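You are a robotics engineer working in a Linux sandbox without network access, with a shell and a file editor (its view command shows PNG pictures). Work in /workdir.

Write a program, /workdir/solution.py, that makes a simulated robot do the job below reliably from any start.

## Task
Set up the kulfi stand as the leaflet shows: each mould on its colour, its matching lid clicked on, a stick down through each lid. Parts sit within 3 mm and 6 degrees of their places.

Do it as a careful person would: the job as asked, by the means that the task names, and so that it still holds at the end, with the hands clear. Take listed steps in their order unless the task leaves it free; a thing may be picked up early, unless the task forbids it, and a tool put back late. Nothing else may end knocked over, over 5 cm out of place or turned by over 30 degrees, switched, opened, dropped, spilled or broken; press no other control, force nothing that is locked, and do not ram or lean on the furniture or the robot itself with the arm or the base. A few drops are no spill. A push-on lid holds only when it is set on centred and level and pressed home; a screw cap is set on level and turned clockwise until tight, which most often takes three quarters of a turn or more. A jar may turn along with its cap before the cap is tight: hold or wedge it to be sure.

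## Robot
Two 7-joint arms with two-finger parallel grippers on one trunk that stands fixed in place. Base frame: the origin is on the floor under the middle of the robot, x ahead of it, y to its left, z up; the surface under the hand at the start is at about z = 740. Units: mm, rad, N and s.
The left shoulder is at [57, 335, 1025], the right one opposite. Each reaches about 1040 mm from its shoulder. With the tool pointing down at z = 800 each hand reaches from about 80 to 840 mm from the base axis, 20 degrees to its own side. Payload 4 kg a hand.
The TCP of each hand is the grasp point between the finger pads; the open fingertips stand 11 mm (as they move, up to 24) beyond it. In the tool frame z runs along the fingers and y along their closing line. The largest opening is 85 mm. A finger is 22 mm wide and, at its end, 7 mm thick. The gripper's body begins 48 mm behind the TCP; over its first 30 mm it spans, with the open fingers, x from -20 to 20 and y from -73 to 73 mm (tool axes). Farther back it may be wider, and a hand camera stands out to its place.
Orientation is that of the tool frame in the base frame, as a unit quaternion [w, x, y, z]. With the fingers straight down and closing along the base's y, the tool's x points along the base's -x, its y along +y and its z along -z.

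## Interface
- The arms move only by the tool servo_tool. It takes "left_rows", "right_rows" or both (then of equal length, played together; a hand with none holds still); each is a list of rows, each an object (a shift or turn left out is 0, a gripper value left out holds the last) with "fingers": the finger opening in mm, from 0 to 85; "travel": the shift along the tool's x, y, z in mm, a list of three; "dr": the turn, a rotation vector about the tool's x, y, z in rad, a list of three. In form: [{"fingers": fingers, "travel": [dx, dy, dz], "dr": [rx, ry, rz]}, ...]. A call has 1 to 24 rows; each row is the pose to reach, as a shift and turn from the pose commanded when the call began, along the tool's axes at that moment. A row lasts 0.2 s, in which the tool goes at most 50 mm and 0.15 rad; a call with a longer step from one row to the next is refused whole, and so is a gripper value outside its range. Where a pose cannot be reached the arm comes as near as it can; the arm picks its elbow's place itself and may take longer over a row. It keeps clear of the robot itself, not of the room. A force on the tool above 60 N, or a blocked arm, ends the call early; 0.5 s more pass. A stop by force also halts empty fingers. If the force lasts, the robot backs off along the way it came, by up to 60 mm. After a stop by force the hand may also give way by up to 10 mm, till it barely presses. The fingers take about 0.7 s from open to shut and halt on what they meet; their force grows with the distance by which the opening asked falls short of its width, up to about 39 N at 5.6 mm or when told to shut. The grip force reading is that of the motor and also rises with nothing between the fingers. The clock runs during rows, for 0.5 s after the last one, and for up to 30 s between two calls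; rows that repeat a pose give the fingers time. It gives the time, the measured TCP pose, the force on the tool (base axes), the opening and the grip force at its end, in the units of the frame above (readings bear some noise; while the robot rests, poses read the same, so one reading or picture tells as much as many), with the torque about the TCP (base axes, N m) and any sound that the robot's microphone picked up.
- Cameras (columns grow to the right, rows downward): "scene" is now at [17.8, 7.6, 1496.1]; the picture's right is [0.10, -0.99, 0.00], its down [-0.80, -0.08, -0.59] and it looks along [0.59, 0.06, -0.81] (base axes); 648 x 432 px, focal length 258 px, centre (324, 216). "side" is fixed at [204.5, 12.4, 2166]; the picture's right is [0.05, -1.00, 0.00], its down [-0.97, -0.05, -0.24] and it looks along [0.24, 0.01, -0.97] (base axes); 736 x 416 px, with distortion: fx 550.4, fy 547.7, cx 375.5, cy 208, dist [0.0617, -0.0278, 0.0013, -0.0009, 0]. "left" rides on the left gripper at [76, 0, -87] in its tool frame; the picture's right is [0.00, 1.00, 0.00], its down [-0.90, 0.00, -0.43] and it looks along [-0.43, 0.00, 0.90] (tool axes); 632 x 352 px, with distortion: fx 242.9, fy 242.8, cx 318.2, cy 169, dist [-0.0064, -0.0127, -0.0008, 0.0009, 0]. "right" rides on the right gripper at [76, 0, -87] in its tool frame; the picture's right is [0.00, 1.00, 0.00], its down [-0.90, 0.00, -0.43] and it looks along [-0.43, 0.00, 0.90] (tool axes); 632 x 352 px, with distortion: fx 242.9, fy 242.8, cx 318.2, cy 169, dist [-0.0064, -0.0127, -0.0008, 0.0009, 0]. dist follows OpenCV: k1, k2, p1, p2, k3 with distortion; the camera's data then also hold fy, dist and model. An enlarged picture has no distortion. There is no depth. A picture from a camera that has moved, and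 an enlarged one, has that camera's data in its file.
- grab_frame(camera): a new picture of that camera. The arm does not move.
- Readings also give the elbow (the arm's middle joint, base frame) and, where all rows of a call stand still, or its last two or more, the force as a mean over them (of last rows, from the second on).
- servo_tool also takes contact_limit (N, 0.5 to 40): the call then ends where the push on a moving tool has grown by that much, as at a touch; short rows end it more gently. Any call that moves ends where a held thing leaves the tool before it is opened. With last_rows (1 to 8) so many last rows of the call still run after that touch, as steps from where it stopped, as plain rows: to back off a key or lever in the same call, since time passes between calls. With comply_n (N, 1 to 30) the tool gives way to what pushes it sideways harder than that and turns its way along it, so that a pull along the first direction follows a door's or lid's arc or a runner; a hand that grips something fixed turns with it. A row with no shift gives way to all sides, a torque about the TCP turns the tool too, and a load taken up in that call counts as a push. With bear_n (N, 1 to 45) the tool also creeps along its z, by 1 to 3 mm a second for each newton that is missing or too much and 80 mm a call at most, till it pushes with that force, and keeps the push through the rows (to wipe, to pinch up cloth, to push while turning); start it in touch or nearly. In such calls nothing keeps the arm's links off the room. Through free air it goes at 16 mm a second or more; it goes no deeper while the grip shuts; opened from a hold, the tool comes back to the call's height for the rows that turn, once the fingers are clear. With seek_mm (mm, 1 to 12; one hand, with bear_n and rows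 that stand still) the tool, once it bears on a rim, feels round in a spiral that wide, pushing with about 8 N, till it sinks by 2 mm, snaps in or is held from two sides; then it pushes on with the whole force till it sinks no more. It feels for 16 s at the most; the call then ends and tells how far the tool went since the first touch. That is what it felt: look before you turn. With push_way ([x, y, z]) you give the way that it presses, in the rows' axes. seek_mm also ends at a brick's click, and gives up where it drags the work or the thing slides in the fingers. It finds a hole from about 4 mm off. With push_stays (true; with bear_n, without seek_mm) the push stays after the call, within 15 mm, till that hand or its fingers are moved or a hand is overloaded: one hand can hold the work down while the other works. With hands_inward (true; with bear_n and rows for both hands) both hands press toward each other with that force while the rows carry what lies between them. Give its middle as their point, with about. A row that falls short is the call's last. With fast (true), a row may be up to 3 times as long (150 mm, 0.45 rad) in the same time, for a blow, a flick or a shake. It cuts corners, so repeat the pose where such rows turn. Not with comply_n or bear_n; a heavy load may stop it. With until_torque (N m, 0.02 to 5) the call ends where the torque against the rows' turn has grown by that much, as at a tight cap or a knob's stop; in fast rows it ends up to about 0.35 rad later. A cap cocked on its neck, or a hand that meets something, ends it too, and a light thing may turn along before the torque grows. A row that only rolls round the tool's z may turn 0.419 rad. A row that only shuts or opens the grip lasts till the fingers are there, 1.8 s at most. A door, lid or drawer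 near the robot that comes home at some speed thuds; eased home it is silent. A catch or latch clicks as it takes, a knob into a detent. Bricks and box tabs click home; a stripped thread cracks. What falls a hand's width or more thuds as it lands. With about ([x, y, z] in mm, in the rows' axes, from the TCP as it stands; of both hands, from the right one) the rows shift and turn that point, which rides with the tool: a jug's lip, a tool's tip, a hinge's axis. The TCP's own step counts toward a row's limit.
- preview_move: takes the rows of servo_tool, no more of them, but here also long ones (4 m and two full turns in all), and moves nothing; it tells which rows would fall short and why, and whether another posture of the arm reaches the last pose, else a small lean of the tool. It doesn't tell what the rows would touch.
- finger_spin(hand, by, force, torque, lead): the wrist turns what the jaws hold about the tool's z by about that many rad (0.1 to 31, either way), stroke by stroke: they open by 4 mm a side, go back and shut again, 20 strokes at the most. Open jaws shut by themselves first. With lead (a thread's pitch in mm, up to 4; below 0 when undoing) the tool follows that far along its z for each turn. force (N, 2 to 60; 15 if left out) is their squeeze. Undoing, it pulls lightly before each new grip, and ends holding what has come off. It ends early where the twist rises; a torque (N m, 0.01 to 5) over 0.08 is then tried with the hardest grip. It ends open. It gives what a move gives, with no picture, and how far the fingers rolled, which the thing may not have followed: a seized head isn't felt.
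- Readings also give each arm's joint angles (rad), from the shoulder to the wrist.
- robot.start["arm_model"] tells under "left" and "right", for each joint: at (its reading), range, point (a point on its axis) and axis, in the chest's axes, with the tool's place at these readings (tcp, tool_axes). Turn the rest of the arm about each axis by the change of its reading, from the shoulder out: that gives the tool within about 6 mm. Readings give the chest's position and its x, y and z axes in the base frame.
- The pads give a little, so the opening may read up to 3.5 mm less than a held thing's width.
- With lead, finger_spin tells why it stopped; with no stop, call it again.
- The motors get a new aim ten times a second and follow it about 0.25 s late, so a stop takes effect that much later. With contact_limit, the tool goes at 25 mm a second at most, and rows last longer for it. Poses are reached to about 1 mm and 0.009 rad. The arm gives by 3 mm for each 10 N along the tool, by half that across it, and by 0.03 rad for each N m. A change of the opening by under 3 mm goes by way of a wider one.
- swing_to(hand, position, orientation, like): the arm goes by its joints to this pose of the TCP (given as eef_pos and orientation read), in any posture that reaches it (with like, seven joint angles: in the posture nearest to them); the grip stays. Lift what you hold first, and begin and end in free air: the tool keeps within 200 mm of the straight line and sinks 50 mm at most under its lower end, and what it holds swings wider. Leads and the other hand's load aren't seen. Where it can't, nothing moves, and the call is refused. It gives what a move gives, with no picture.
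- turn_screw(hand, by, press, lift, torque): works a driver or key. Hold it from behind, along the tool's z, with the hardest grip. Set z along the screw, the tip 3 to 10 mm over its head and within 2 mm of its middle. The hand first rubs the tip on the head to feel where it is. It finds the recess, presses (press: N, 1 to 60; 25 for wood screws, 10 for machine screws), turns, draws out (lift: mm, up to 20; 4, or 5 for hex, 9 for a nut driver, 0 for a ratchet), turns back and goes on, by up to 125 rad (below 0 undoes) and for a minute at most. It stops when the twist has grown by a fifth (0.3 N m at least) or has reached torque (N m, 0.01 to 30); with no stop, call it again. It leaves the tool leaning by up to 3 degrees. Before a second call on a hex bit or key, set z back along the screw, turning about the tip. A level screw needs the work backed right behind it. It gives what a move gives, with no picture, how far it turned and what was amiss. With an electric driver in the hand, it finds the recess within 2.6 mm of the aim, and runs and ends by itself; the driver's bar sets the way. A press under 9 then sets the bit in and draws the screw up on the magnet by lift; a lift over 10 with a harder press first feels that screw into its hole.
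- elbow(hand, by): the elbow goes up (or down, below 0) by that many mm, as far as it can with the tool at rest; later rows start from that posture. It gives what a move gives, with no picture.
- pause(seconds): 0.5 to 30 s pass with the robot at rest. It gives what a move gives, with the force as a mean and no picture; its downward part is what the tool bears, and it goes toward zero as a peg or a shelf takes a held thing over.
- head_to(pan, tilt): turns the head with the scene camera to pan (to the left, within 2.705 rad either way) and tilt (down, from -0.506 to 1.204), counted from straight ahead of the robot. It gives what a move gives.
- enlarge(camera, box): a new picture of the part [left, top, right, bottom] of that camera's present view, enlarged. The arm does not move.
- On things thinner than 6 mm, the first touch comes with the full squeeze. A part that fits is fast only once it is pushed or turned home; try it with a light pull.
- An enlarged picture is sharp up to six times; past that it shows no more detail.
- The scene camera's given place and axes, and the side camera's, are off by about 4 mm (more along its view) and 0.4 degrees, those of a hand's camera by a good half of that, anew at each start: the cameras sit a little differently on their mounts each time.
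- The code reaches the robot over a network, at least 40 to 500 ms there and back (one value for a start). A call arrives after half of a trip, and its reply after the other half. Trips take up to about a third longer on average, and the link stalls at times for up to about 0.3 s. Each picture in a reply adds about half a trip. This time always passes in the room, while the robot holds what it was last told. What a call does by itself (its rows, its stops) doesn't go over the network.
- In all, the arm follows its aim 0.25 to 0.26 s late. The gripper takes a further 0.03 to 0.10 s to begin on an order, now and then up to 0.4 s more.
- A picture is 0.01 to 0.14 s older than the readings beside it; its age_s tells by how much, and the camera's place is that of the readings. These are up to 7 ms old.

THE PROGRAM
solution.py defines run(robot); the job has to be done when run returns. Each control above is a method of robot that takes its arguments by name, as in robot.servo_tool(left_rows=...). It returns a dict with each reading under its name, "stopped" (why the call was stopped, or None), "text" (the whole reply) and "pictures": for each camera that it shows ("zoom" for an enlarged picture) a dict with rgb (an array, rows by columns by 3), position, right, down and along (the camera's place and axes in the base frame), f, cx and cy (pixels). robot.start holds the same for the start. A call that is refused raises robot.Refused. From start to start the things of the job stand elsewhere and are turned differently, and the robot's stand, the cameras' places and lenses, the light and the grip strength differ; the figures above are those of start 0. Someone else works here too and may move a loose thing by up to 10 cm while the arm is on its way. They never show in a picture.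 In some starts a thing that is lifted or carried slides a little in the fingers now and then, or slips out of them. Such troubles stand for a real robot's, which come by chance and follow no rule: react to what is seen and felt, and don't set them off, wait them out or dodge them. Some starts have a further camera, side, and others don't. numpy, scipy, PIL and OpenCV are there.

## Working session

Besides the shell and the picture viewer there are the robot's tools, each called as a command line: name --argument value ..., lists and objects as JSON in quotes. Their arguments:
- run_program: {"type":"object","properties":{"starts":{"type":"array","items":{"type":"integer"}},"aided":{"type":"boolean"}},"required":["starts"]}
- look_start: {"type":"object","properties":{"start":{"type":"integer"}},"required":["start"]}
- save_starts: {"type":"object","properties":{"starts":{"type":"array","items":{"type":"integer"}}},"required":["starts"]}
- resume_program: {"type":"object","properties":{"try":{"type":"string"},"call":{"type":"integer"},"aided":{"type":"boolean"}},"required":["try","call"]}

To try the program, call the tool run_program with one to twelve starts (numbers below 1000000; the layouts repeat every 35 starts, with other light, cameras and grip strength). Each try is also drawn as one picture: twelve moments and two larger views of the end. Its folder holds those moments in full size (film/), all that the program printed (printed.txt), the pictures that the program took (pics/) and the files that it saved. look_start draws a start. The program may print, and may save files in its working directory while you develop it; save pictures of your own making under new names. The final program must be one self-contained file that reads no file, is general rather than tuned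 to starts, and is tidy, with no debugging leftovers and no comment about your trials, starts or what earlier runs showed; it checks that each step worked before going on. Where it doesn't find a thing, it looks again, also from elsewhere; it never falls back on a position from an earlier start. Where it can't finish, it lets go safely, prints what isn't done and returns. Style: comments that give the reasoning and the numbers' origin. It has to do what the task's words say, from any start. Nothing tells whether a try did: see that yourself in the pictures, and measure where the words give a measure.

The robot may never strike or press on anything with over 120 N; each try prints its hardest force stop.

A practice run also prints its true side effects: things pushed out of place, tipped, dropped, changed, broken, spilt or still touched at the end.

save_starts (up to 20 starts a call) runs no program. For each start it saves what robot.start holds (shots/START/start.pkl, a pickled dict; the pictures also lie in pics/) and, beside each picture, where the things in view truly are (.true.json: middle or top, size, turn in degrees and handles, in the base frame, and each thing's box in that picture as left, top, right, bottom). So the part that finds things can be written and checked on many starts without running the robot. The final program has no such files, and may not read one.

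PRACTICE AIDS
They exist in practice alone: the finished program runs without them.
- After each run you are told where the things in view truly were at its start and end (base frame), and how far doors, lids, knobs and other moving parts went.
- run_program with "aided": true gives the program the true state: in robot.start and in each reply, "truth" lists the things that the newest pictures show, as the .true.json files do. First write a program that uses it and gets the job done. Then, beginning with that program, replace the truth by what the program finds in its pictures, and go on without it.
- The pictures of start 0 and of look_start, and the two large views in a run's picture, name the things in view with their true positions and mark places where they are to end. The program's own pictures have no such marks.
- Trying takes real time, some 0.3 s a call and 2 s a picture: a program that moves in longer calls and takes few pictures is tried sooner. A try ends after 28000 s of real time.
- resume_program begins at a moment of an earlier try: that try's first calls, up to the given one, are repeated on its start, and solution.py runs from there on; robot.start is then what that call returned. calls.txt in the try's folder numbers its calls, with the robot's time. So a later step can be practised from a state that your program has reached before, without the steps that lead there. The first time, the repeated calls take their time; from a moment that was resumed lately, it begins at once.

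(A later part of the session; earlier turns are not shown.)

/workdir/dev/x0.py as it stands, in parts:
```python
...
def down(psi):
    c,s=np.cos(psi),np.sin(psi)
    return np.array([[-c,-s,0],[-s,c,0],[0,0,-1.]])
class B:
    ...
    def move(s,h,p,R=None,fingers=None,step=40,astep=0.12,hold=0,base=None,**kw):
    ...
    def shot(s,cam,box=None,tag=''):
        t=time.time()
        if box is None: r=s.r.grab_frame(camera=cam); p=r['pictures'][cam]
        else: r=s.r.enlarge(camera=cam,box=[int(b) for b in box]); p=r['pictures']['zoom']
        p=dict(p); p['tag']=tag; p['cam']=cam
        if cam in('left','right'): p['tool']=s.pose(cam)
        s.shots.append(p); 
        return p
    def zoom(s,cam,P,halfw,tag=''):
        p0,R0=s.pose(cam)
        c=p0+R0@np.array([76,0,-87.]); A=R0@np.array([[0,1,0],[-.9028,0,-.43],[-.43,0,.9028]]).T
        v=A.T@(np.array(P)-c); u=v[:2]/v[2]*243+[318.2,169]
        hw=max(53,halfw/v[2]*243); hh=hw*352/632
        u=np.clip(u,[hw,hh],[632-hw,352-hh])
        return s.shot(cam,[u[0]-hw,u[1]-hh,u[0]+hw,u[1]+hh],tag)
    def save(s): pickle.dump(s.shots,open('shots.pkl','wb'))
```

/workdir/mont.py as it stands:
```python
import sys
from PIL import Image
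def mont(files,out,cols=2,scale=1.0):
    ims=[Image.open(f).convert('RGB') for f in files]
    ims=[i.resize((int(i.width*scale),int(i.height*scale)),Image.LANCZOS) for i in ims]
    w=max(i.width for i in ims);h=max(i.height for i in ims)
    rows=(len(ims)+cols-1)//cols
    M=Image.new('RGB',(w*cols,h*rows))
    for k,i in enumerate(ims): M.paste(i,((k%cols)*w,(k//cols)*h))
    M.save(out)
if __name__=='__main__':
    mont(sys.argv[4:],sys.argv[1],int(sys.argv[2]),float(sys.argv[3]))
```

run_program --starts '[1]'

```text
start 1: the program ran to its end; ended at 38 s after 31 calls; force stops 0; side effects: none; picture: runs/003_start1/film.png
truly, at the start (base frame, mm): kulfi stand middle [575.0, 0.0, 775.0], turned -90.0 degrees; white mould holder middle [605.0, 323.0, 754.0], turned 15.0 degrees; orange kulfi mould middle [471.0, -94.0, 782.0], turned 48.0 degrees; bamboo stick middle [519.0, 201.0, 817.0], turned -75.0 degrees; green kulfi mould middle [432.0, -321.0, 782.0], turned -48.0 degrees; bamboo stick middle [592.0, 220.0, 817.0], turned -75.0 degrees; pink kulfi mould middle [669.0, 81.0, 782.0], turned 6.0 degrees; bamboo stick middle [666.0, 239.0, 817.0], turned -76.0 degrees; blue kulfi mould middle [708.0, -82.0, 783.0], turned -107.0 degrees; bamboo stick middle [739.0, 258.0, 817.0], turned -75.0 degrees; orange mould lid middle [555.0, -418.0, 750.0], turned 121.0 degrees; green mould lid middle [727.0, -272.0, 760.0], turned -19.0 degrees; pink mould lid middle [815.0, -331.0, 750.0], turned 35.0 degrees; blue mould lid middle [654.0, -348.0, 760.0], turned 16.0 degrees; kulfi parts board middle [616.0, 280.0, 759.0], turned -75.0 degrees; kulfi parts board middle [615.0, -270.0, 749.0], turned -78.0 degrees
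truly, at the end (base frame, mm): kulfi stand middle [575.0, 0.0, 775.0], turned -90.0 degrees; white mould holder middle [605.0, 323.0, 754.0], turned 15.0 degrees; orange kulfi mould middle [471.0, -94.0, 782.0], turned 48.0 degrees; bamboo stick middle [519.0, 201.0, 817.0], turned -75.0 degrees; green kulfi mould middle [432.0, -321.0, 782.0], turned -48.0 degrees; bamboo stick middle [592.0, 220.0, 817.0], turned -75.0 degrees; pink kulfi mould middle [669.0, 81.0, 782.0], turned 6.0 degrees; bamboo stick middle [666.0, 239.0, 817.0], turned -76.0 degrees; blue kulfi mould middle [708.0, -82.0, 783.0], turned -107.0 degrees; bamboo stick middle [739.0, 258.0, 817.0], turned -75.0 degrees; orange mould lid middle [555.0, -418.0, 750.0], turned 121.0 degrees; green mould lid middle [727.0, -272.0, 760.0], turned -19.0 degrees; pink mould lid middle [815.0, -331.0, 750.0], turned 35.0 degrees; blue mould lid middle [654.0, -348.0, 760.0], turned 16.0 degrees; kulfi leaflet middle [873.0, 20.0, 873.0], turned -88.0 degrees; kulfi parts board middle [616.0, 280.0, 759.0], turned -75.0 degrees
 418.2, 1048.4]
left_orientation: [0.001, 0.0, 1.0, -0.003]
left_wrist_force: [-0.1, -0.6, 0.5]
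left_moment: [0.06, -0.03, 0.0]
left_width: 85.1
left_grasp_force: 0.0
left_joint angles: [2.028, -0.894, 1.281, 1.621, 0.862, 1.758, 2.461]
left_elbow: [210.5, 616.8, 1292.5]
right_eef_pos: [437.6, -141.4, 1090.5]
right_orientation: [0.0, -0.001, 1.0, 0.0]
right_wrist_force: [1.0, 0.3, 0.7]
right_moment: [0.02, 0.03, -0.03]
right_width: 85.3
right_grasp_force: 0.0
right_joint angles: [0.065, 0.311, -0.559, 1.393, 0.164, 1.484, 2.525]
right_elbow: [185.8, -328.6, 1426.8]
left joints allow a turn about the tool's z of: [0.698, -6.283]
chest position: [-0.0, -0.0, 1024.8]
chest axes: [[1.0, 0.0001, 0.0], [-0.0001, 1.0, 0.0001], [0.0, -0.0001, 1.0]]
head pan, tilt: [-0.07, 0.878]
['stopped', 'text', 'time_s', 'left_eef_pos', 'left_orientation', 'left_wrist_force', 'left_moment', 'left_width', 'left_grasp_force', 'left_joint angles', 'left_elbow', 'right_eef_pos', 'right_orientation', 'right_wrist_force', 'right_moment', 'right_width', 'right_grasp_force', 'right_joint angles', 'right_elbow', "left joints allow a turn about the tool's z of", 'chest position', 'chest axes', 'head pan, tilt', 'pictures']
[]
mv right [560.5   1.6 960.8] err [-0.8  1.6  0.8] [0.    0.    0.002] F [-0.1, -0.1, -0.1] w 85.3 0.0 None j [0.382, 0.815, -0.483, 0.977, 0.349, 1.419, 2.36] t 4.1 1.0
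mv right [579.4  -2.8 899.4] err [ 0.1 -2.8 -0.6] [0. 0. 0.] F [-0.7, 0.5, 0.8] w 85.3 0.0 None j [0.363, 0.895, -0.469, 1.021, 0.375, 1.302, 2.367] t 7.0 0.8
mv right [574.3  13.4 960.9] err [-0.69 -0.3   0.9 ] [0.0028 0.     0.0006] F [0.2, -0.4, 0.3] w 85.3 0.1 None j [0.529, 0.824, -0.147, 0.885, 0.106, 1.438, 0.93] t 15.3 1.6
mv right [5.881e+02 2.000e-01 9.597e+02] err [-0.59 -0.37 -0.3 ] [ 0.     -0.002   0.0004] F [-0.8, 0.1, -0.2] w 85.3 0.0 None j [0.62, 0.829, 0.162, 0.871, -0.12, 1.447, -0.454] t 20.6 1.7
mv right [ 5.692e+02 -6.000e-01  8.997e+02] err [-1.5  -0.42 -0.3 ] [ 0.     -0.002   0.0004] F [0.1, -0.5, 1.2] w 85.3 0.0 None j [0.656, 0.824, 0.183, 1.082, -0.14, 1.246, -0.443] t 23.6 0.7
mv right [575.7  55.7 899.9] err [ 0.7 -0.  -0.1] [-0.      0.0028 -0.0008] F [-0.3, -0.3, 0.1] w 85.3 0.0 None j [0.581, 0.941, -0.161, 0.846, 0.131, 1.365, 0.867] t 31.6 1.6
mv right [554.9  17.8 999.7] err [-0.44  1.24 -0.3 ] [ 0.0019 -0.0007 -0.0023] F [-0.9, 0.0, -0.1] w 85.3 0.1 None j [0.471, 0.791, -0.36, 0.862, 0.253, 1.522, 1.698] t 35.8 1.2
6.09 times; it has an f, cx and cy of its own
```

```bash
cd /workdir; ls runs/002*; ls runs/002*/pics | wc -l; cat runs/002*/printed.txt
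```

```text
0ls: cannot access 'runs/002*': No such file or directory
ls: cannot access 'runs/002*/pics': No such file or directory
cat: 'runs/002*/printed.txt': No such file or directory
```

```bash
cd /workdir; ls runs/003*; head -3 runs/003*/printed.txt; python3 - <<'EOF'
import pickle
for s in range(20):
    d=pickle.load(open(f'shots/{s}/start.pkl','rb'))
    print(s,d['left_joint angles'],d['left_elbow'],d['right_joint angles'],d['right_elbow'])
EOF
python3 mont.py /tmp/a.png 3 1.0 $(ls runs/003*/pics/*.png | grep -v 000_ | head -12)
```

```text
calls.txt
film
film.png
pics
printed.txt
shots.pkl
solution.py
mv left [ 448.9  418.2 1048.4] err [-1.1 -1.8 -1.6] [-0.006 -0.002 -0.   ] F [-0.1, -0.6, 0.5] w 85.1 0.0 None j [2.028, -0.894, 1.281, 1.621, 0.862, 1.758, 2.461] t 1.6 0.7
time_s: 1.6
left_eef_pos: [448.9, 418.2, 1048.4]
0 [-0.548, 0.637, -0.995, 1.431, 0.534, 1.36, 2.676] [265.9, 467.7, 1366.4] [-0.237, 0.548, -0.836, 1.499, 0.415, 1.279, 2.496] [269.3, -387.8, 1386.6]
1 [2.409, -0.787, 1.421, 1.527, 0.785, 1.709, 2.229] [284.7, 519.8, 1322.3] [0.065, 0.311, -0.559, 1.393, 0.164, 1.484, 2.525] [185.8, -328.6, 1426.8]
2 [0.059, 0.257, -0.468, 1.503, 0.117, 1.408, 2.609] [166.7, 328.5, 1434.2] [-0.236, 0.557, -0.862, 1.473, 0.428, 1.309, 2.48] [272.2, -387.4, 1385.6]
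3 [-0.749, 0.442, -1.248, 1.503, 0.419, 1.497, 2.639] [181.4, 453.4, 1409.2] [0.003, 0.356, -0.667, 1.478, 0.222, 1.381, 2.459] [202.1, -339.4, 1418.0]
4 [-0.426, 0.374, -0.822, 1.513, 0.278, 1.375, 2.726] [194.1, 399.1, 1417.4] [-0.028, 0.358, -0.717, 1.447, 0.236, 1.422, 2.45] [202.8, -342.3, 1420.5]
5 [2.456, -0.808, 1.47, 1.552, 0.808, 1.656, 2.199] [299.6, 510.9, 1321.2] [-0.244, 0.539, -0.871, 1.44, 0.415, 1.353, 2.496] [264.9, -387.4, 1389.0]
6 [-0.492, 0.459, -1.08, 1.367, 0.403, 1.548, 2.59] [218.4, 423.5, 1401.9] [0.131, 0.599, -0.576, 1.21, 0.316, 1.421, 2.47] [291.7, -305.2, 1374.6]
7 [0.159, 0.319, -0.449, 1.433, 0.138, 1.421, 2.532] [188.4, 314.4, 1424.3] [-0.457, 0.545, -1.03, 1.588, 0.482, 1.285, 2.494] [248.7, -430.7, 1385.3]
8 [-0.171, 0.335, -0.473, 1.541, 0.157, 1.302, 2.82] [192.3, 360.8, 1422.3] [0.157, 0.396, -0.555, 1.412, 0.208, 1.391, 2.428] [217.1, -311.3, 1415.7]
9 [0.148, 0.305, -0.426, 1.494, 0.127, 1.368, 2.559] [181.7, 317.1, 1427.8] [-0.408, 0.555, -1.108, 1.4, 0.492, 1.482, 2.463] [253.9, -423.7, 1385.4]
10 [0.578, 0.515, 1.058, 1.606, -0.463, 1.293, -2.587] [241.7, 220.5, 1387.9] [0.367, 0.393, -0.316, 1.265, 0.12, 1.501, 2.473] [211.6, -276.9, 1415.4]
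11 [-0.155, 0.389, -0.567, 1.44, 0.209, 1.374, 2.723] [210.5, 360.2, 1415.2] [-0.222, 0.297, -0.824, 1.534, 0.22, 1.405, 2.525] [176.9, -361.8, 1428.1]
12 [-0.656, 0.459, -1.127, 1.606, 0.422, 1.346, 2.616] [196.8, 448.9, 1403.3] [-0.112, 0.33, -0.773, 1.445, 0.23, 1.459, 2.48] [191.1, -354.4, 1425.7]
13 [-0.59, 0.415, -1.061, 1.491, 0.363, 1.449, 2.663] [189.5, 430.1, 1411.8] [0.003, 0.311, -0.627, 1.401, 0.18, 1.489, 2.519] [186.2, -334.4, 1427.2]
14 [-0.585, 0.438, -1.086, 1.497, 0.389, 1.44, 2.628] [202.3, 434.8, 1406.2] [-0.073, 0.574, -0.723, 1.4, 0.379, 1.307, 2.477] [284.2, -353.6, 1380.4]
15 [-0.185, 0.569, -0.853, 1.407, 0.428, 1.358, 2.461] [278.4, 375.3, 1381.3] [-0.546, 0.579, -1.241, 1.489, 0.548, 1.461, 2.44] [248.9, -454.9, 1380.8]
16 [-0.805, 0.529, -1.431, 1.484, 0.524, 1.574, 2.538] [196.1, 487.2, 1392.3] [0.407, 0.414, -0.283, 1.281, 0.113, 1.463, 2.463] [215.1, -270.6, 1414.0]
17 [-0.188, 0.386, -0.539, 1.583, 0.206, 1.229, 2.754] [211.7, 364.2, 1416.8] [-0.469, 0.565, -1.065, 1.593, 0.51, 1.288, 2.468] [249.4, -436.3, 1384.0]
18 [0.147, 0.281, -0.408, 1.442, 0.112, 1.443, 2.585] [174.0, 318.7, 1429.7] [-0.363, 0.637, -0.939, 1.417, 0.515, 1.344, 2.546] [286.7, -425.1, 1365.3]
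19 [0.007, 0.581, -0.665, 1.33, 0.354, 1.349, 2.473] [288.9, 336.6, 1380.1] [-0.635, 0.541, -1.316, 1.429, 0.522, 1.562, 2.496] [224.9, -465.5, 1390.4]
```

View /tmp/a.png

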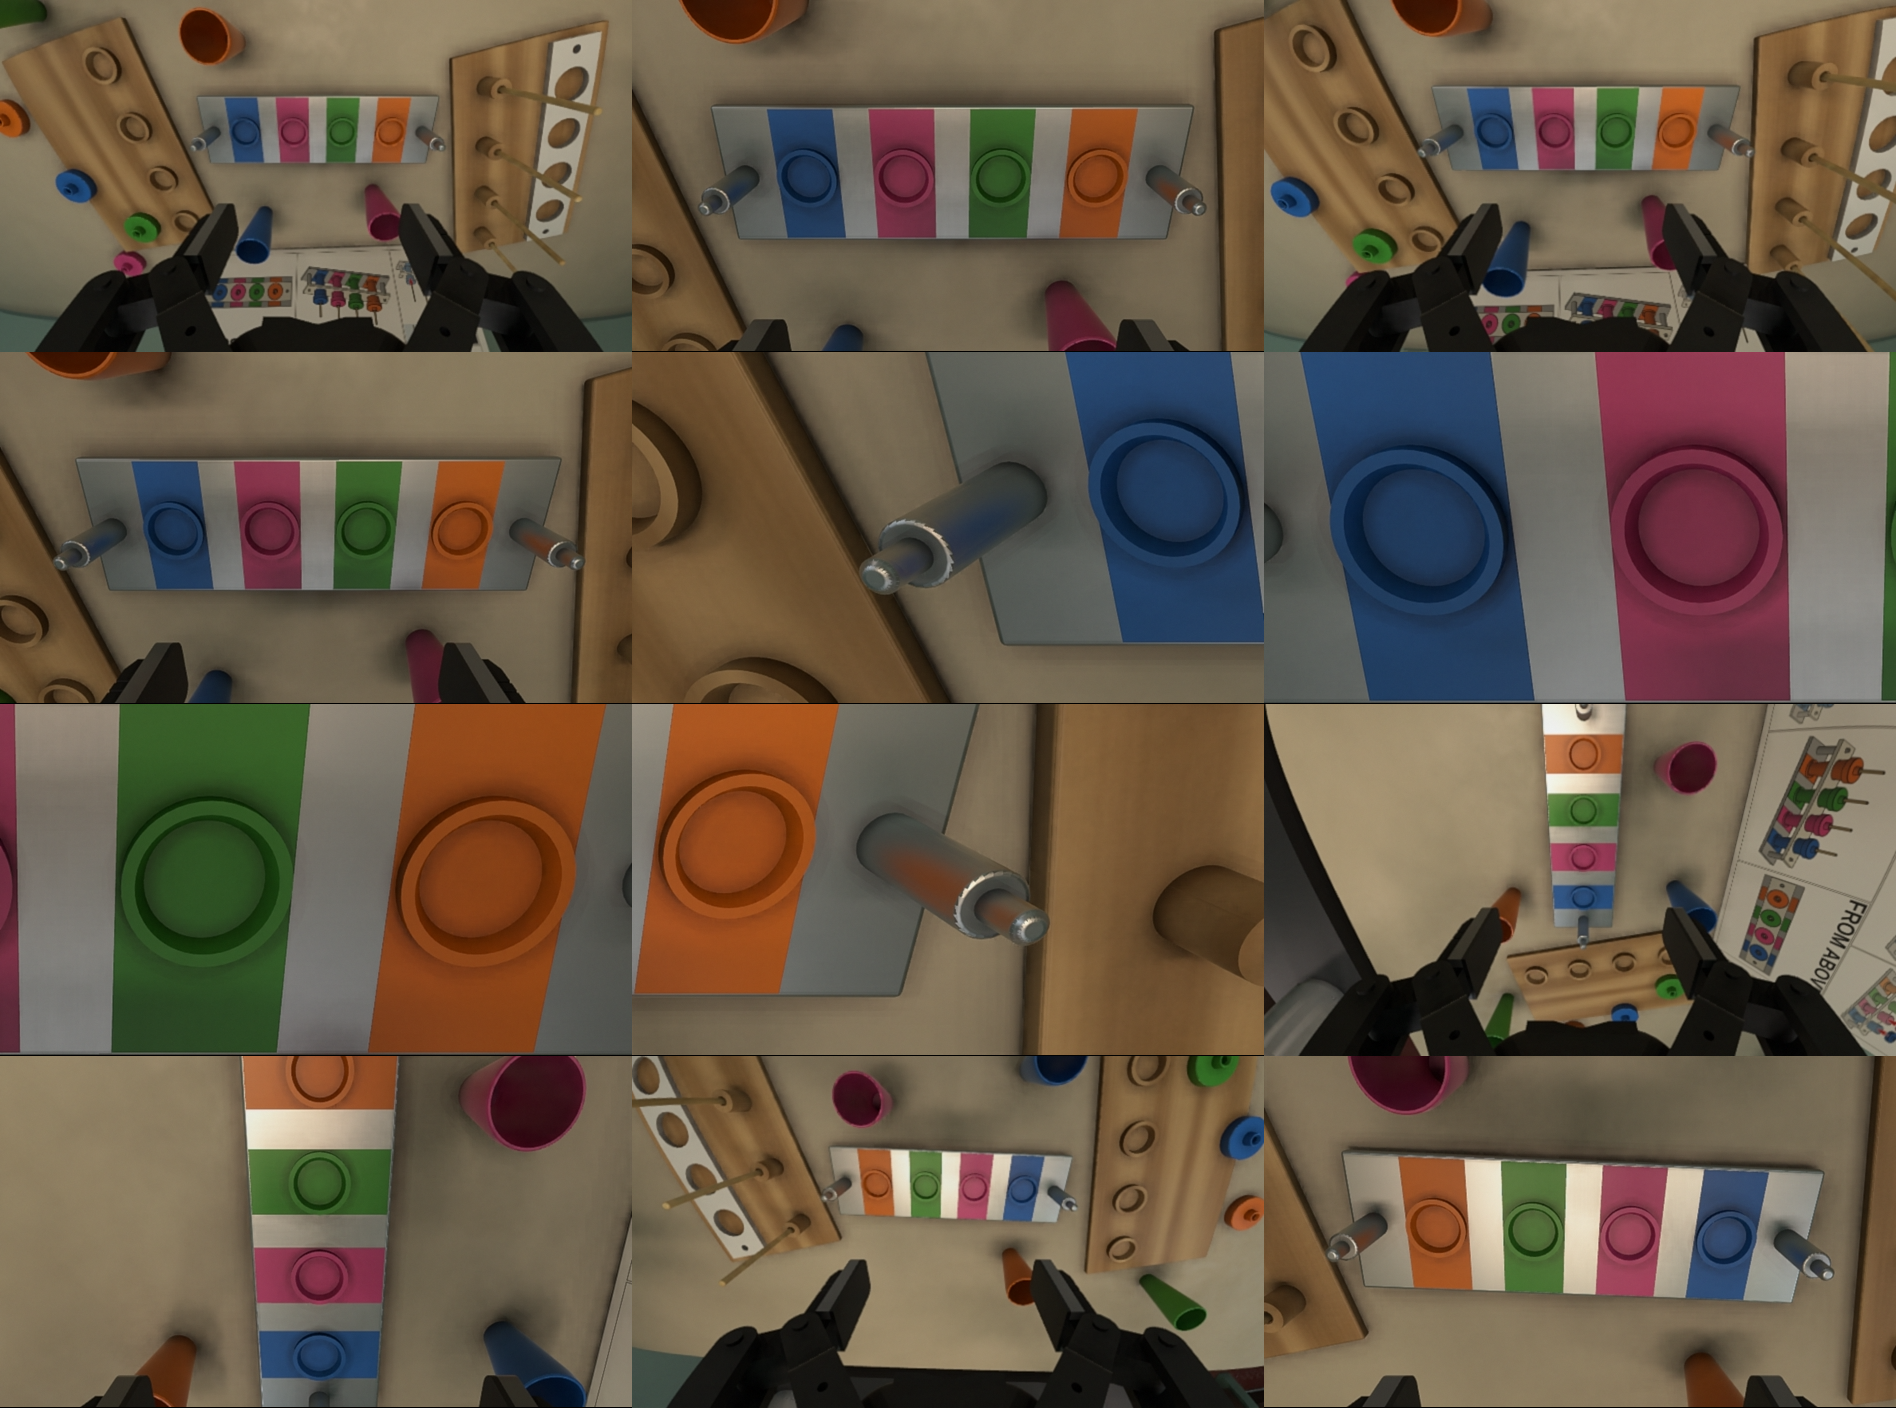

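```bash
cd /workdir; cat dev/x0.py > solution.py; cat >> solution.py <<'EOF'
def run(robot):
    b=B(robot)
    def at(h,S,psi,dist,hw,tag,tilt=0.3,full=False):
        R=down(psi); S=np.array(S,float)
        b.move(h,S+[0,0,dist-87]+R[:,0]*(dist*tilt-76),R,hold=2)
        if full: b.shot(h,tag=tag)
        b.zoom(h,S,hw,tag)
    b.move('left',[450,420,1050],down(0))
    for S,tag in [([432,-321,800],'mould'),([555,-418,750],'lid')]:
        for psi,t in [(0,0.4),(-1.5,0.0),(-3,0.5)]:
            at('right',S,psi,210 if tag=='mould' else 150,80 if tag=='mould' else 55,tag,t)
    b.move('right',[450,-420,1050],down(0))
    S=np.array([575,0,748.])
    for psi in (0,1.57,3.14):
        at('left',S,psi,290,200,'stand')
    for psi in (3.4,1.83,0.26):
        at('left',[605,323,758],psi,290,200,'holder',full=True)
        if psi==1.83:
            for k in(-120,0,120): b.zoom('left',np.array([605,323,758])+k*np.array([.966,.259,0]),70,'holderz')
            for S in([519,201,778],[592,220,778],[592,220,880]): b.zoom('left',S,40,'stick')
    b.move('left',[450,450,1050],down(0))
    robot.head_to(pan=0,tilt=0.95)
    p=b.shot('scene')
    b.shot('scene',[240,150,400,256],'stand')
    b.save()
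EOF
```

```text
(no output)
```

run_program --starts '[1]'

```text
start 1: the program ran to its end; ended at 67 s after 41 calls; force stops 0; side effects: none; picture: runs/004_start1/film.png
truly, at the start (base frame, mm): kulfi stand middle [575.0, 0.0, 775.0], turned -90.0 degrees; white mould holder middle [605.0, 323.0, 754.0], turned 15.0 degrees; orange kulfi mould middle [471.0, -94.0, 782.0], turned 48.0 degrees; bamboo stick middle [519.0, 201.0, 817.0], turned -75.0 degrees; green kulfi mould middle [432.0, -321.0, 782.0], turned -48.0 degrees; bamboo stick middle [592.0, 220.0, 817.0], turned -75.0 degrees; pink kulfi mould middle [669.0, 81.0, 782.0], turned 6.0 degrees; bamboo stick middle [666.0, 239.0, 817.0], turned -76.0 degrees; blue kulfi mould middle [708.0, -82.0, 783.0], turned -107.0 degrees; bamboo stick middle [739.0, 258.0, 817.0], turned -75.0 degrees; orange mould lid middle [555.0, -418.0, 750.0], turned 121.0 degrees; green mould lid middle [727.0, -272.0, 760.0], turned -19.0 degrees; pink mould lid middle [815.0, -331.0, 750.0], turned 35.0 degrees; blue mould lid middle [654.0, -348.0, 760.0], turned 16.0 degrees; kulfi parts board middle [616.0, 280.0, 759.0], turned -75.0 degrees; kulfi parts board middle [615.0, -270.0, 749.0], turned -78.0 degrees
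truly, at the end (base frame, mm): kulfi stand middle [575.0, 0.0, 775.0], turned -90.0 degrees; white mould holder middle [605.0, 323.0, 754.0], turned 15.0 degrees; orange kulfi mould middle [471.0, -94.0, 782.0], turned 48.0 degrees; bamboo stick middle [519.0, 201.0, 817.0], turned -75.0 degrees; green kulfi mould middle [432.0, -321.0, 782.0], turned -48.0 degrees; bamboo stick middle [592.0, 220.0, 817.0], turned -75.0 degrees; pink kulfi mould middle [669.0, 81.0, 782.0], turned 6.0 degrees; bamboo stick middle [666.0, 239.0, 817.0], turned -76.0 degrees; blue kulfi mould middle [708.0, -82.0, 783.0], turned -107.0 degrees; bamboo stick middle [739.0, 258.0, 817.0], turned -75.0 degrees; orange mould lid middle [555.0, -418.0, 750.0], turned 121.0 degrees; green mould lid middle [727.0, -272.0, 760.0], turned -19.0 degrees; pink mould lid middle [815.0, -331.0, 750.0], turned 35.0 degrees; blue mould lid middle [654.0, -348.0, 760.0], turned 16.0 degrees; kulfi parts board middle [616.0, 280.0, 759.0], turned -75.0 degrees; kulfi leaflet middle [873.0, 20.0, 873.0], turned -88.0 degrees
  923. ] err [-0.31 -0.09  0.  ] [ 0.0041 -0.0017  0.0006] F [-0.4, 0.6, 0.3] w 85.3 0.2 None j [0.19, 0.356, 0.216, 1.855, -0.098, 0.937, 0.213] t 13.4 1.6
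mv right [ 556.1 -406.1  826.7] err [-1.67 -0.23  0.5 ] [0.     0.     0.0001] F [-0.7, 0.2, 0.0] w 85.3 0.0 None j [-0.419, 0.747, -0.435, 1.604, 0.38, 0.876, 2.623] t 19.4 2.3
mv right [ 568.9 -418.7  813.1] err [-2.1 -0.7  0.1] [0.    0.    0.002] F [-0.6, 0.3, -0.2] w 85.3 0.0 None j [-0.508, 0.831, -0.574, 1.552, 0.529, 0.918, 2.899] t 21.4 1.0
mv right [ 561.6 -493.8  812.7] err [ 1.22  0.01 -0.3 ] [0.0027 0.0029 0.0055] F [0.5, -0.4, 0.6] w 85.3 0.1 None j [-0.445, 0.78, -0.213, 1.515, 0.192, 0.869, 1.815] t 25.9 1.8
mv right [ 553.8 -417.6  813. ] err [-0.21  0.54  0.  ] [ 0.0001 -0.002   0.0006] F [-0.6, 0.6, 0.6] w 85.3 0.0 None j [-0.051, 0.719, 0.204, 1.635, -0.187, 0.805, 0.478] t 30.5 1.8
mv right [ 454.4 -418.5 1041.6] err [0.24 1.43 1.08] [-0.0001 -0.002   0.0039] F [-0.4, -0.6, -0.4] w 85.3 0.0 None j [-0.707, 0.305, -0.649, 1.578, 0.19, 1.321, 3.058] t 37.1 2.4
mv right [ 450.  -420.3 1050.6] err [ 0.  -0.3  0.6] [-0.002  0.    -0.006] F [1.2, 0.0, 0.7] w 85.3 0.1 None j [-0.923, 0.372, -0.981, 1.56, 0.314, 1.375, 3.049] t 38.4 0.7
mv left [549.3  61.8 965.3] err [-14.7  61.8  14.3] [0.    0.    0.002] F [0.3, 0.1, 0.7] w 85.1 0.1 None j [3.061, -1.056, 1.653, 1.22, 1.059, 1.674, 1.997] t 41.7 1.6
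mv left [549.5  59.7 964.7] err [-25.49  70.7   13.7 ] [-0.006  -0.003  -1.2305] F [-0.3, -0.8, -1.1] w 85.1 0.0 None j [3.061, -1.045, 1.674, 1.22, 1.042, 1.655, 1.667] t 44.1 1.0
mv left [555.6  60.8 965.4] err [-30.4   60.82  14.4 ] [-0.0025 -0.0124 -2.2216] F [-0.1, 0.9, -0.3] w 85.1 0.1 None j [3.061, -1.103, 1.58, 1.201, 1.126, 1.717, 1.07] t 47.0 1.1
mv left [557.6  60.7 965.8] err [ -58.03 -265.11    4.8 ] [-6.0000e-04 -1.5900e-02 -2.4753e+00] F [-0.7, 0.6, -0.3] w 85.1 0.0 None j [3.063, -1.103, 1.581, 1.194, 1.127, 1.717, 1.068] t 48.8 0.7
mv left [554.7  75.8 966.1] err [ -53.12 -236.57    5.1 ] [ 1.3000e-03 -2.4100e-02 -2.4709e+00] F [1.1, 0.0, -0.1] w 85.1 0.1 None j [3.023, -1.173, 1.436, 1.244, 1.225, 1.796, 2.587] t 54.5 1.9
mv left [558.3  76.6 966.2] err [ -36.07 -243.57    5.2 ] [-0.0131 -0.0171 -1.4077] F [0.5, 0.0, 0.0] w 85.1 0.2 None j [3.06, -1.29, 1.236, 1.229, 1.4, 1.953, 3.06] t 61.7 1.0
mv left [559.5  80.5 967.3] err [ 109.5 -369.5  -82.7] [-0.0085 -0.0233 -1.1576] F [0.6, -0.1, 0.0] w 85.1 0.1 None j [3.058, -1.307, 1.199, 1.241, 1.433, 1.979, 3.061] t 64.1 0.6
```

```bash
cd /workdir; ls runs; D=$(ls -d runs/*|tail -1); python3 mont.py /tmp/a.png 3 1.0 $(ls $D/pics/*zoom.png | sed -n '1,6p;11,17p;19,20p')
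```

```text
001_start0
003_start1
004_start1
```

View /tmp/a.png

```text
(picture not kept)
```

```bash
cd /workdir; ls runs dev; python3 - <<'EOF'
import pickle,numpy as np
from scipy.spatial.transform import Rotation as Rot
np.set_printoptions(precision=4,suppress=True)
for f in ['runs/003_start1/shots.pkl','runs/004_start1/shots.pkl']:
  S=pickle.load(open(f,'rb'))
  for p in S:
    if 'tool' in p:
        t,R=p['tool']
        print(p['cam'],p['tag'],R.T@(p['position']-t),R.T@p['right'],R.T@p['along'],p['f'],p.get('fy'),p['cx'],p['cy'],p['rgb'].shape[:2])
EOF
head -8 runs/004_start1/printed.txt
```

```text
dev:
x0.py

runs:
001_start0
003_start1
004_start1
right stand [ 76.1008  -0.3478 -86.5   ] [-0.0015  1.     -0.001 ] [-0.4299  0.0002  0.9029] 242.9 242.8 318.2 169.0 (352, 632)
right stand [ 76.1008  -0.3478 -86.6   ] [-0.0015  1.     -0.001 ] [-0.43    0.0002  0.9028] 482.3 None 321.2 250.7 (351, 632)
right stand [ 75.9   0.3 -86.4] [ 0.0003  1.     -0.001 ] [-0.43    0.0011  0.9029] 242.9 242.8 318.2 169.0 (352, 632)
right stand [ 75.8   0.3 -86.5] [ 0.0003  1.     -0.0011] [-0.43    0.0012  0.9029] 380.2 None 312.9 236.4 (351, 632)
right standz [ 75.8   0.3 -86.4] [ 0.0003  1.     -0.0011] [-0.4299  0.0011  0.9029] 964.8 None 887.3 288.1 (351, 632)
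right standz [ 75.8   0.3 -86.4] [ 0.0003  1.     -0.001 ] [-0.4299  0.0011  0.9029] 1102.8 None 558.6 346.3 (351, 632)
right standz [ 75.8   0.3 -86.4] [ 0.0003  1.     -0.001 ] [-0.43    0.0011  0.9029] 1104.2 None 52.6 346.3 (351, 632)
right standz [ 75.8   0.3 -86.4] [ 0.0003  1.     -0.001 ] [-0.43    0.0011  0.9029] 962.8 None -272.6 287.5 (351, 632)
right stand [ 75.5443  -0.3934 -86.0868] [-0.0002  1.      0.0016] [-0.4309 -0.0015  0.9025] 242.9 242.8 318.2 169.0 (352, 632)
right stand [ 75.5446  -0.3934 -86.1868] [-0.0001  1.      0.0015] [-0.4309 -0.0014  0.9025] 482.3 None 317.0 250.7 (351, 632)
right stand [ 75.3237   0.3589 -86.1496] [-0.0004  1.      0.0009] [-0.4312 -0.0011  0.9022] 242.9 242.8 318.2 169.0 (352, 632)
right stand [ 75.4236   0.3631 -86.1494] [-0.0003  1.      0.001 ] [-0.4311 -0.0011  0.9023] 479.5 None 318.1 251.3 (351, 632)
right stand [ 75.445   -0.1365 -86.3494] [-0.0006  1.      0.0008] [-0.431  -0.001   0.9023] 242.9 242.8 318.2 169.0 (352, 632)
right stand [ 75.3451  -0.1407 -86.3496] [-0.0006  1.      0.0007] [-0.4311 -0.0009  0.9023] 379.8 None 318.0 238.0 (351, 632)
right standz [ 75.3451  -0.1407 -86.3496] [-0.0005  1.      0.0007] [-0.4311 -0.0009  0.9023] 977.2 None -260.6 272.7 (351, 632)
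right standz [ 75.3451  -0.1407 -86.3496] [-0.0006  1.      0.0007] [-0.4311 -0.001   0.9023] 1104.2 None 68.6 341.6 (351, 632)
right standz [ 75.3451  -0.1407 -86.3496] [-0.0005  1.      0.0007] [-0.4311 -0.0009  0.9023] 1099.2 None 573.8 364.0 (351, 632)
right standz [ 75.3451  -0.1407 -86.3496] [-0.0005  1.      0.0007] [-0.4311 -0.0009  0.9023] 948.7 None 898.7 316.4 (351, 632)
right stand [ 75.9     -0.1433 -85.9999] [-0.0004  1.      0.0014] [-0.43   -0.0015  0.9029] 242.9 242.8 318.2 169.0 (352, 632)
right stand [ 75.9     -0.1436 -86.0999] [-0.0005  1.      0.0013] [-0.4299 -0.0013  0.9029] 424.3 None 318.0 150.1 (351, 632)
right stand [ 75.9457  -0.2606 -86.0484] [ 0.      1.0001 -0.0003] [-0.4306  0.0003  0.9025] 242.9 242.8 318.2 169.0 (352, 632)
right stand [ 75.881   -0.3371 -85.9486] [ 0.      1.     -0.0002] [-0.4305  0.0003  0.9025] 548.6 None 319.3 259.6 (351, 632)
right mould [ 75.9  -0.1 -86.5] [ 0.0005  1.     -0.0009] [-0.4299  0.001   0.9029] 868.0 None 318.7 236.3 (351, 632)
right mould [ 75.8938   0.0308 -86.2925] [-0.0006  1.0001  0.0008] [-0.4296 -0.0009  0.903 ] 737.5 None 312.6 517.9 (351, 632)
right mould [ 75.0939   0.0847 -86.43  ] [-0.0014  1.      0.0003] [-0.4302 -0.0009  0.9027] 923.3 None 317.1 159.9 (351, 632)
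right lid [ 75.6002  -0.0488 -86.3   ] [-0.0003  1.     -0.0011] [-0.4298  0.0007  0.9029] 924.5 None 315.1 224.9 (351, 632)
right lid [ 75.7993  -0.574  -86.2768] [-0.0001  1.     -0.0005] [-0.4286  0.0005  0.9034] 772.0 None 322.1 541.9 (351, 632)
right lid [ 75.6485  -0.0931 -86.0492] [0.0005 1.     0.0009] [-0.4306 -0.0007  0.9025] 955.7 None 315.1 157.5 (351, 632)
left stand [ 75.9988   0.652  -87.6   ] [-0.0012  1.     -0.0008] [-0.4301  0.0001  0.9027] 493.3 None 416.4 237.5 (351, 632)
left stand [ 75.9876   0.7002 -87.0789] [-0.0025  0.9999 -0.0018] [-0.4318  0.0005  0.902 ] 477.6 None 419.1 267.0 (351, 632)
left stand [ 75.4814   0.681  -87.44  ] [-0.0022  0.9999 -0.0006] [-0.4304 -0.0003  0.9027] 450.4 None 399.4 322.6 (351, 632)
left holder [ 75.7669   0.4592 -86.9698] [-0.0001  1.     -0.0021] [-0.4315  0.0019  0.9022] 242.9 242.8 318.2 169.0 (352, 632)
left holder [ 75.7676   0.4582 -87.0698] [-0.0001  1.     -0.0019] [-0.4316  0.0017  0.9022] 612.4 None 124.7 -73.4 (351, 632)
left holder [ 76.4289   0.2734 -87.225 ] [-0.0004  1.      0.0003] [-0.43   -0.0004  0.9028] 242.9 242.8 318.2 169.0 (352, 632)
left holder [ 76.4289   0.2734 -87.225 ] [-0.0004  1.      0.0003] [-0.4301 -0.0003  0.9028] 354.8 None 119.1 274.5 (351, 632)
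left holderz [ 76.4305   0.2743 -87.125 ] [-0.0004  1.      0.0004] [-0.43   -0.0005  0.9029] 919.4 None -277.8 661.7 (351, 632)
left holderz [ 76.4305   0.2743 -87.125 ] [-0.0004  1.      0.0004] [-0.4301 -0.0005  0.9029] 956.8 None -620.2 719.3 (351, 632)
left holderz [ 76.4289   0.2734 -87.225 ] [-0.0004  1.      0.0004] [-0.4301 -0.0005  0.9029] 1067.5 None -849.2 536.5 (351, 632)
left stick [ 76.4289   0.2734 -87.225 ] [-0.0004  1.      0.0004] [-0.43   -0.0004  0.9029] 1403.4 None -172.2 987.4 (351, 632)
left stick [ 76.4289   0.2734 -87.225 ] [-0.0004  1.      0.0004] [-0.43   -0.0004  0.9029] 1408.2 None -466.4 751.4 (351, 632)
left stick [ 76.4289   0.2734 -87.225 ] [-0.0004  1.      0.0004] [-0.4301 -0.0005  0.9029] 1193.0 None -728.2 606.4 (351, 632)
left holder [ 76.3855  -0.3059 -87.294 ] [-0.0005  1.     -0.0024] [-0.4281  0.0021  0.9038] 242.9 242.8 318.2 169.0 (352, 632)
left holder [ 76.3816  -0.3068 -87.494 ] [-0.0001  1.     -0.0028] [-0.4283  0.0024  0.9037] 293.8 None 203.9 227.3 (351, 632)
mv left [ 449.1  418.7 1048.5] err [-0.9 -1.3 -1.5] [-0.006 -0.002 -0.   ] F [-0.1, -0.3, 0.3] w 85.1 0.0 None j [2.028, -0.894, 1.283, 1.62, 0.862, 1.759, 2.463] t 1.6 0.8
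mv right [ 426.1 -320.6  920.3] err [ 2.1  0.4 -2.7] [0. 0. 0.] F [-0.1, -0.1, 0.0] w 85.3 0.0 None j [-0.332, 0.333, -0.452, 1.944, 0.182, 0.904, 2.929] t 4.3 1.2
mv right [ 436.5 -397.1  922.7] err [-0.88 -0.29 -0.3 ] [-0.0001  0.0028  0.0027] F [0.1, 0.1, 0.0] w 85.3 0.1 None j [-0.258, 0.328, -0.103, 1.897, 0.042, 0.92, 1.78] t 8.9 1.6
mv right [ 460.4 -317.   923. ] err [-0.31 -0.09  0.  ] [ 0.0041 -0.0017  0.0006] F [-0.4, 0.6, 0.3] w 85.3 0.2 None j [0.19, 0.356, 0.216, 1.855, -0.098, 0.937, 0.213] t 13.4 1.6
mv right [ 556.1 -406.1  826.7] err [-1.67 -0.23  0.5 ] [0.     0.     0.0001] F [-0.7, 0.2, 0.0] w 85.3 0.0 None j [-0.419, 0.747, -0.435, 1.604, 0.38, 0.876, 2.623] t 19.4 2.3
mv right [ 568.9 -418.7  813.1] err [-2.1 -0.7  0.1] [0.    0.    0.002] F [-0.6, 0.3, -0.2] w 85.3 0.0 None j [-0.508, 0.831, -0.574, 1.552, 0.529, 0.918, 2.899] t 21.4 1.0
mv right [ 561.6 -493.8  812.7] err [ 1.22  0.01 -0.3 ] [0.0027 0.0029 0.0055] F [0.5, -0.4, 0.6] w 85.3 0.1 None j [-0.445, 0.78, -0.213, 1.515, 0.192, 0.869, 1.815] t 25.9 1.8
mv right [ 553.8 -417.6  813. ] err [-0.21  0.54  0.  ] [ 0.0001 -0.002   0.0006] F [-0.6, 0.6, 0.6] w 85.3 0.0 None j [-0.051, 0.719, 0.204, 1.635, -0.187, 0.805, 0.478] t 30.5 1.8
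```

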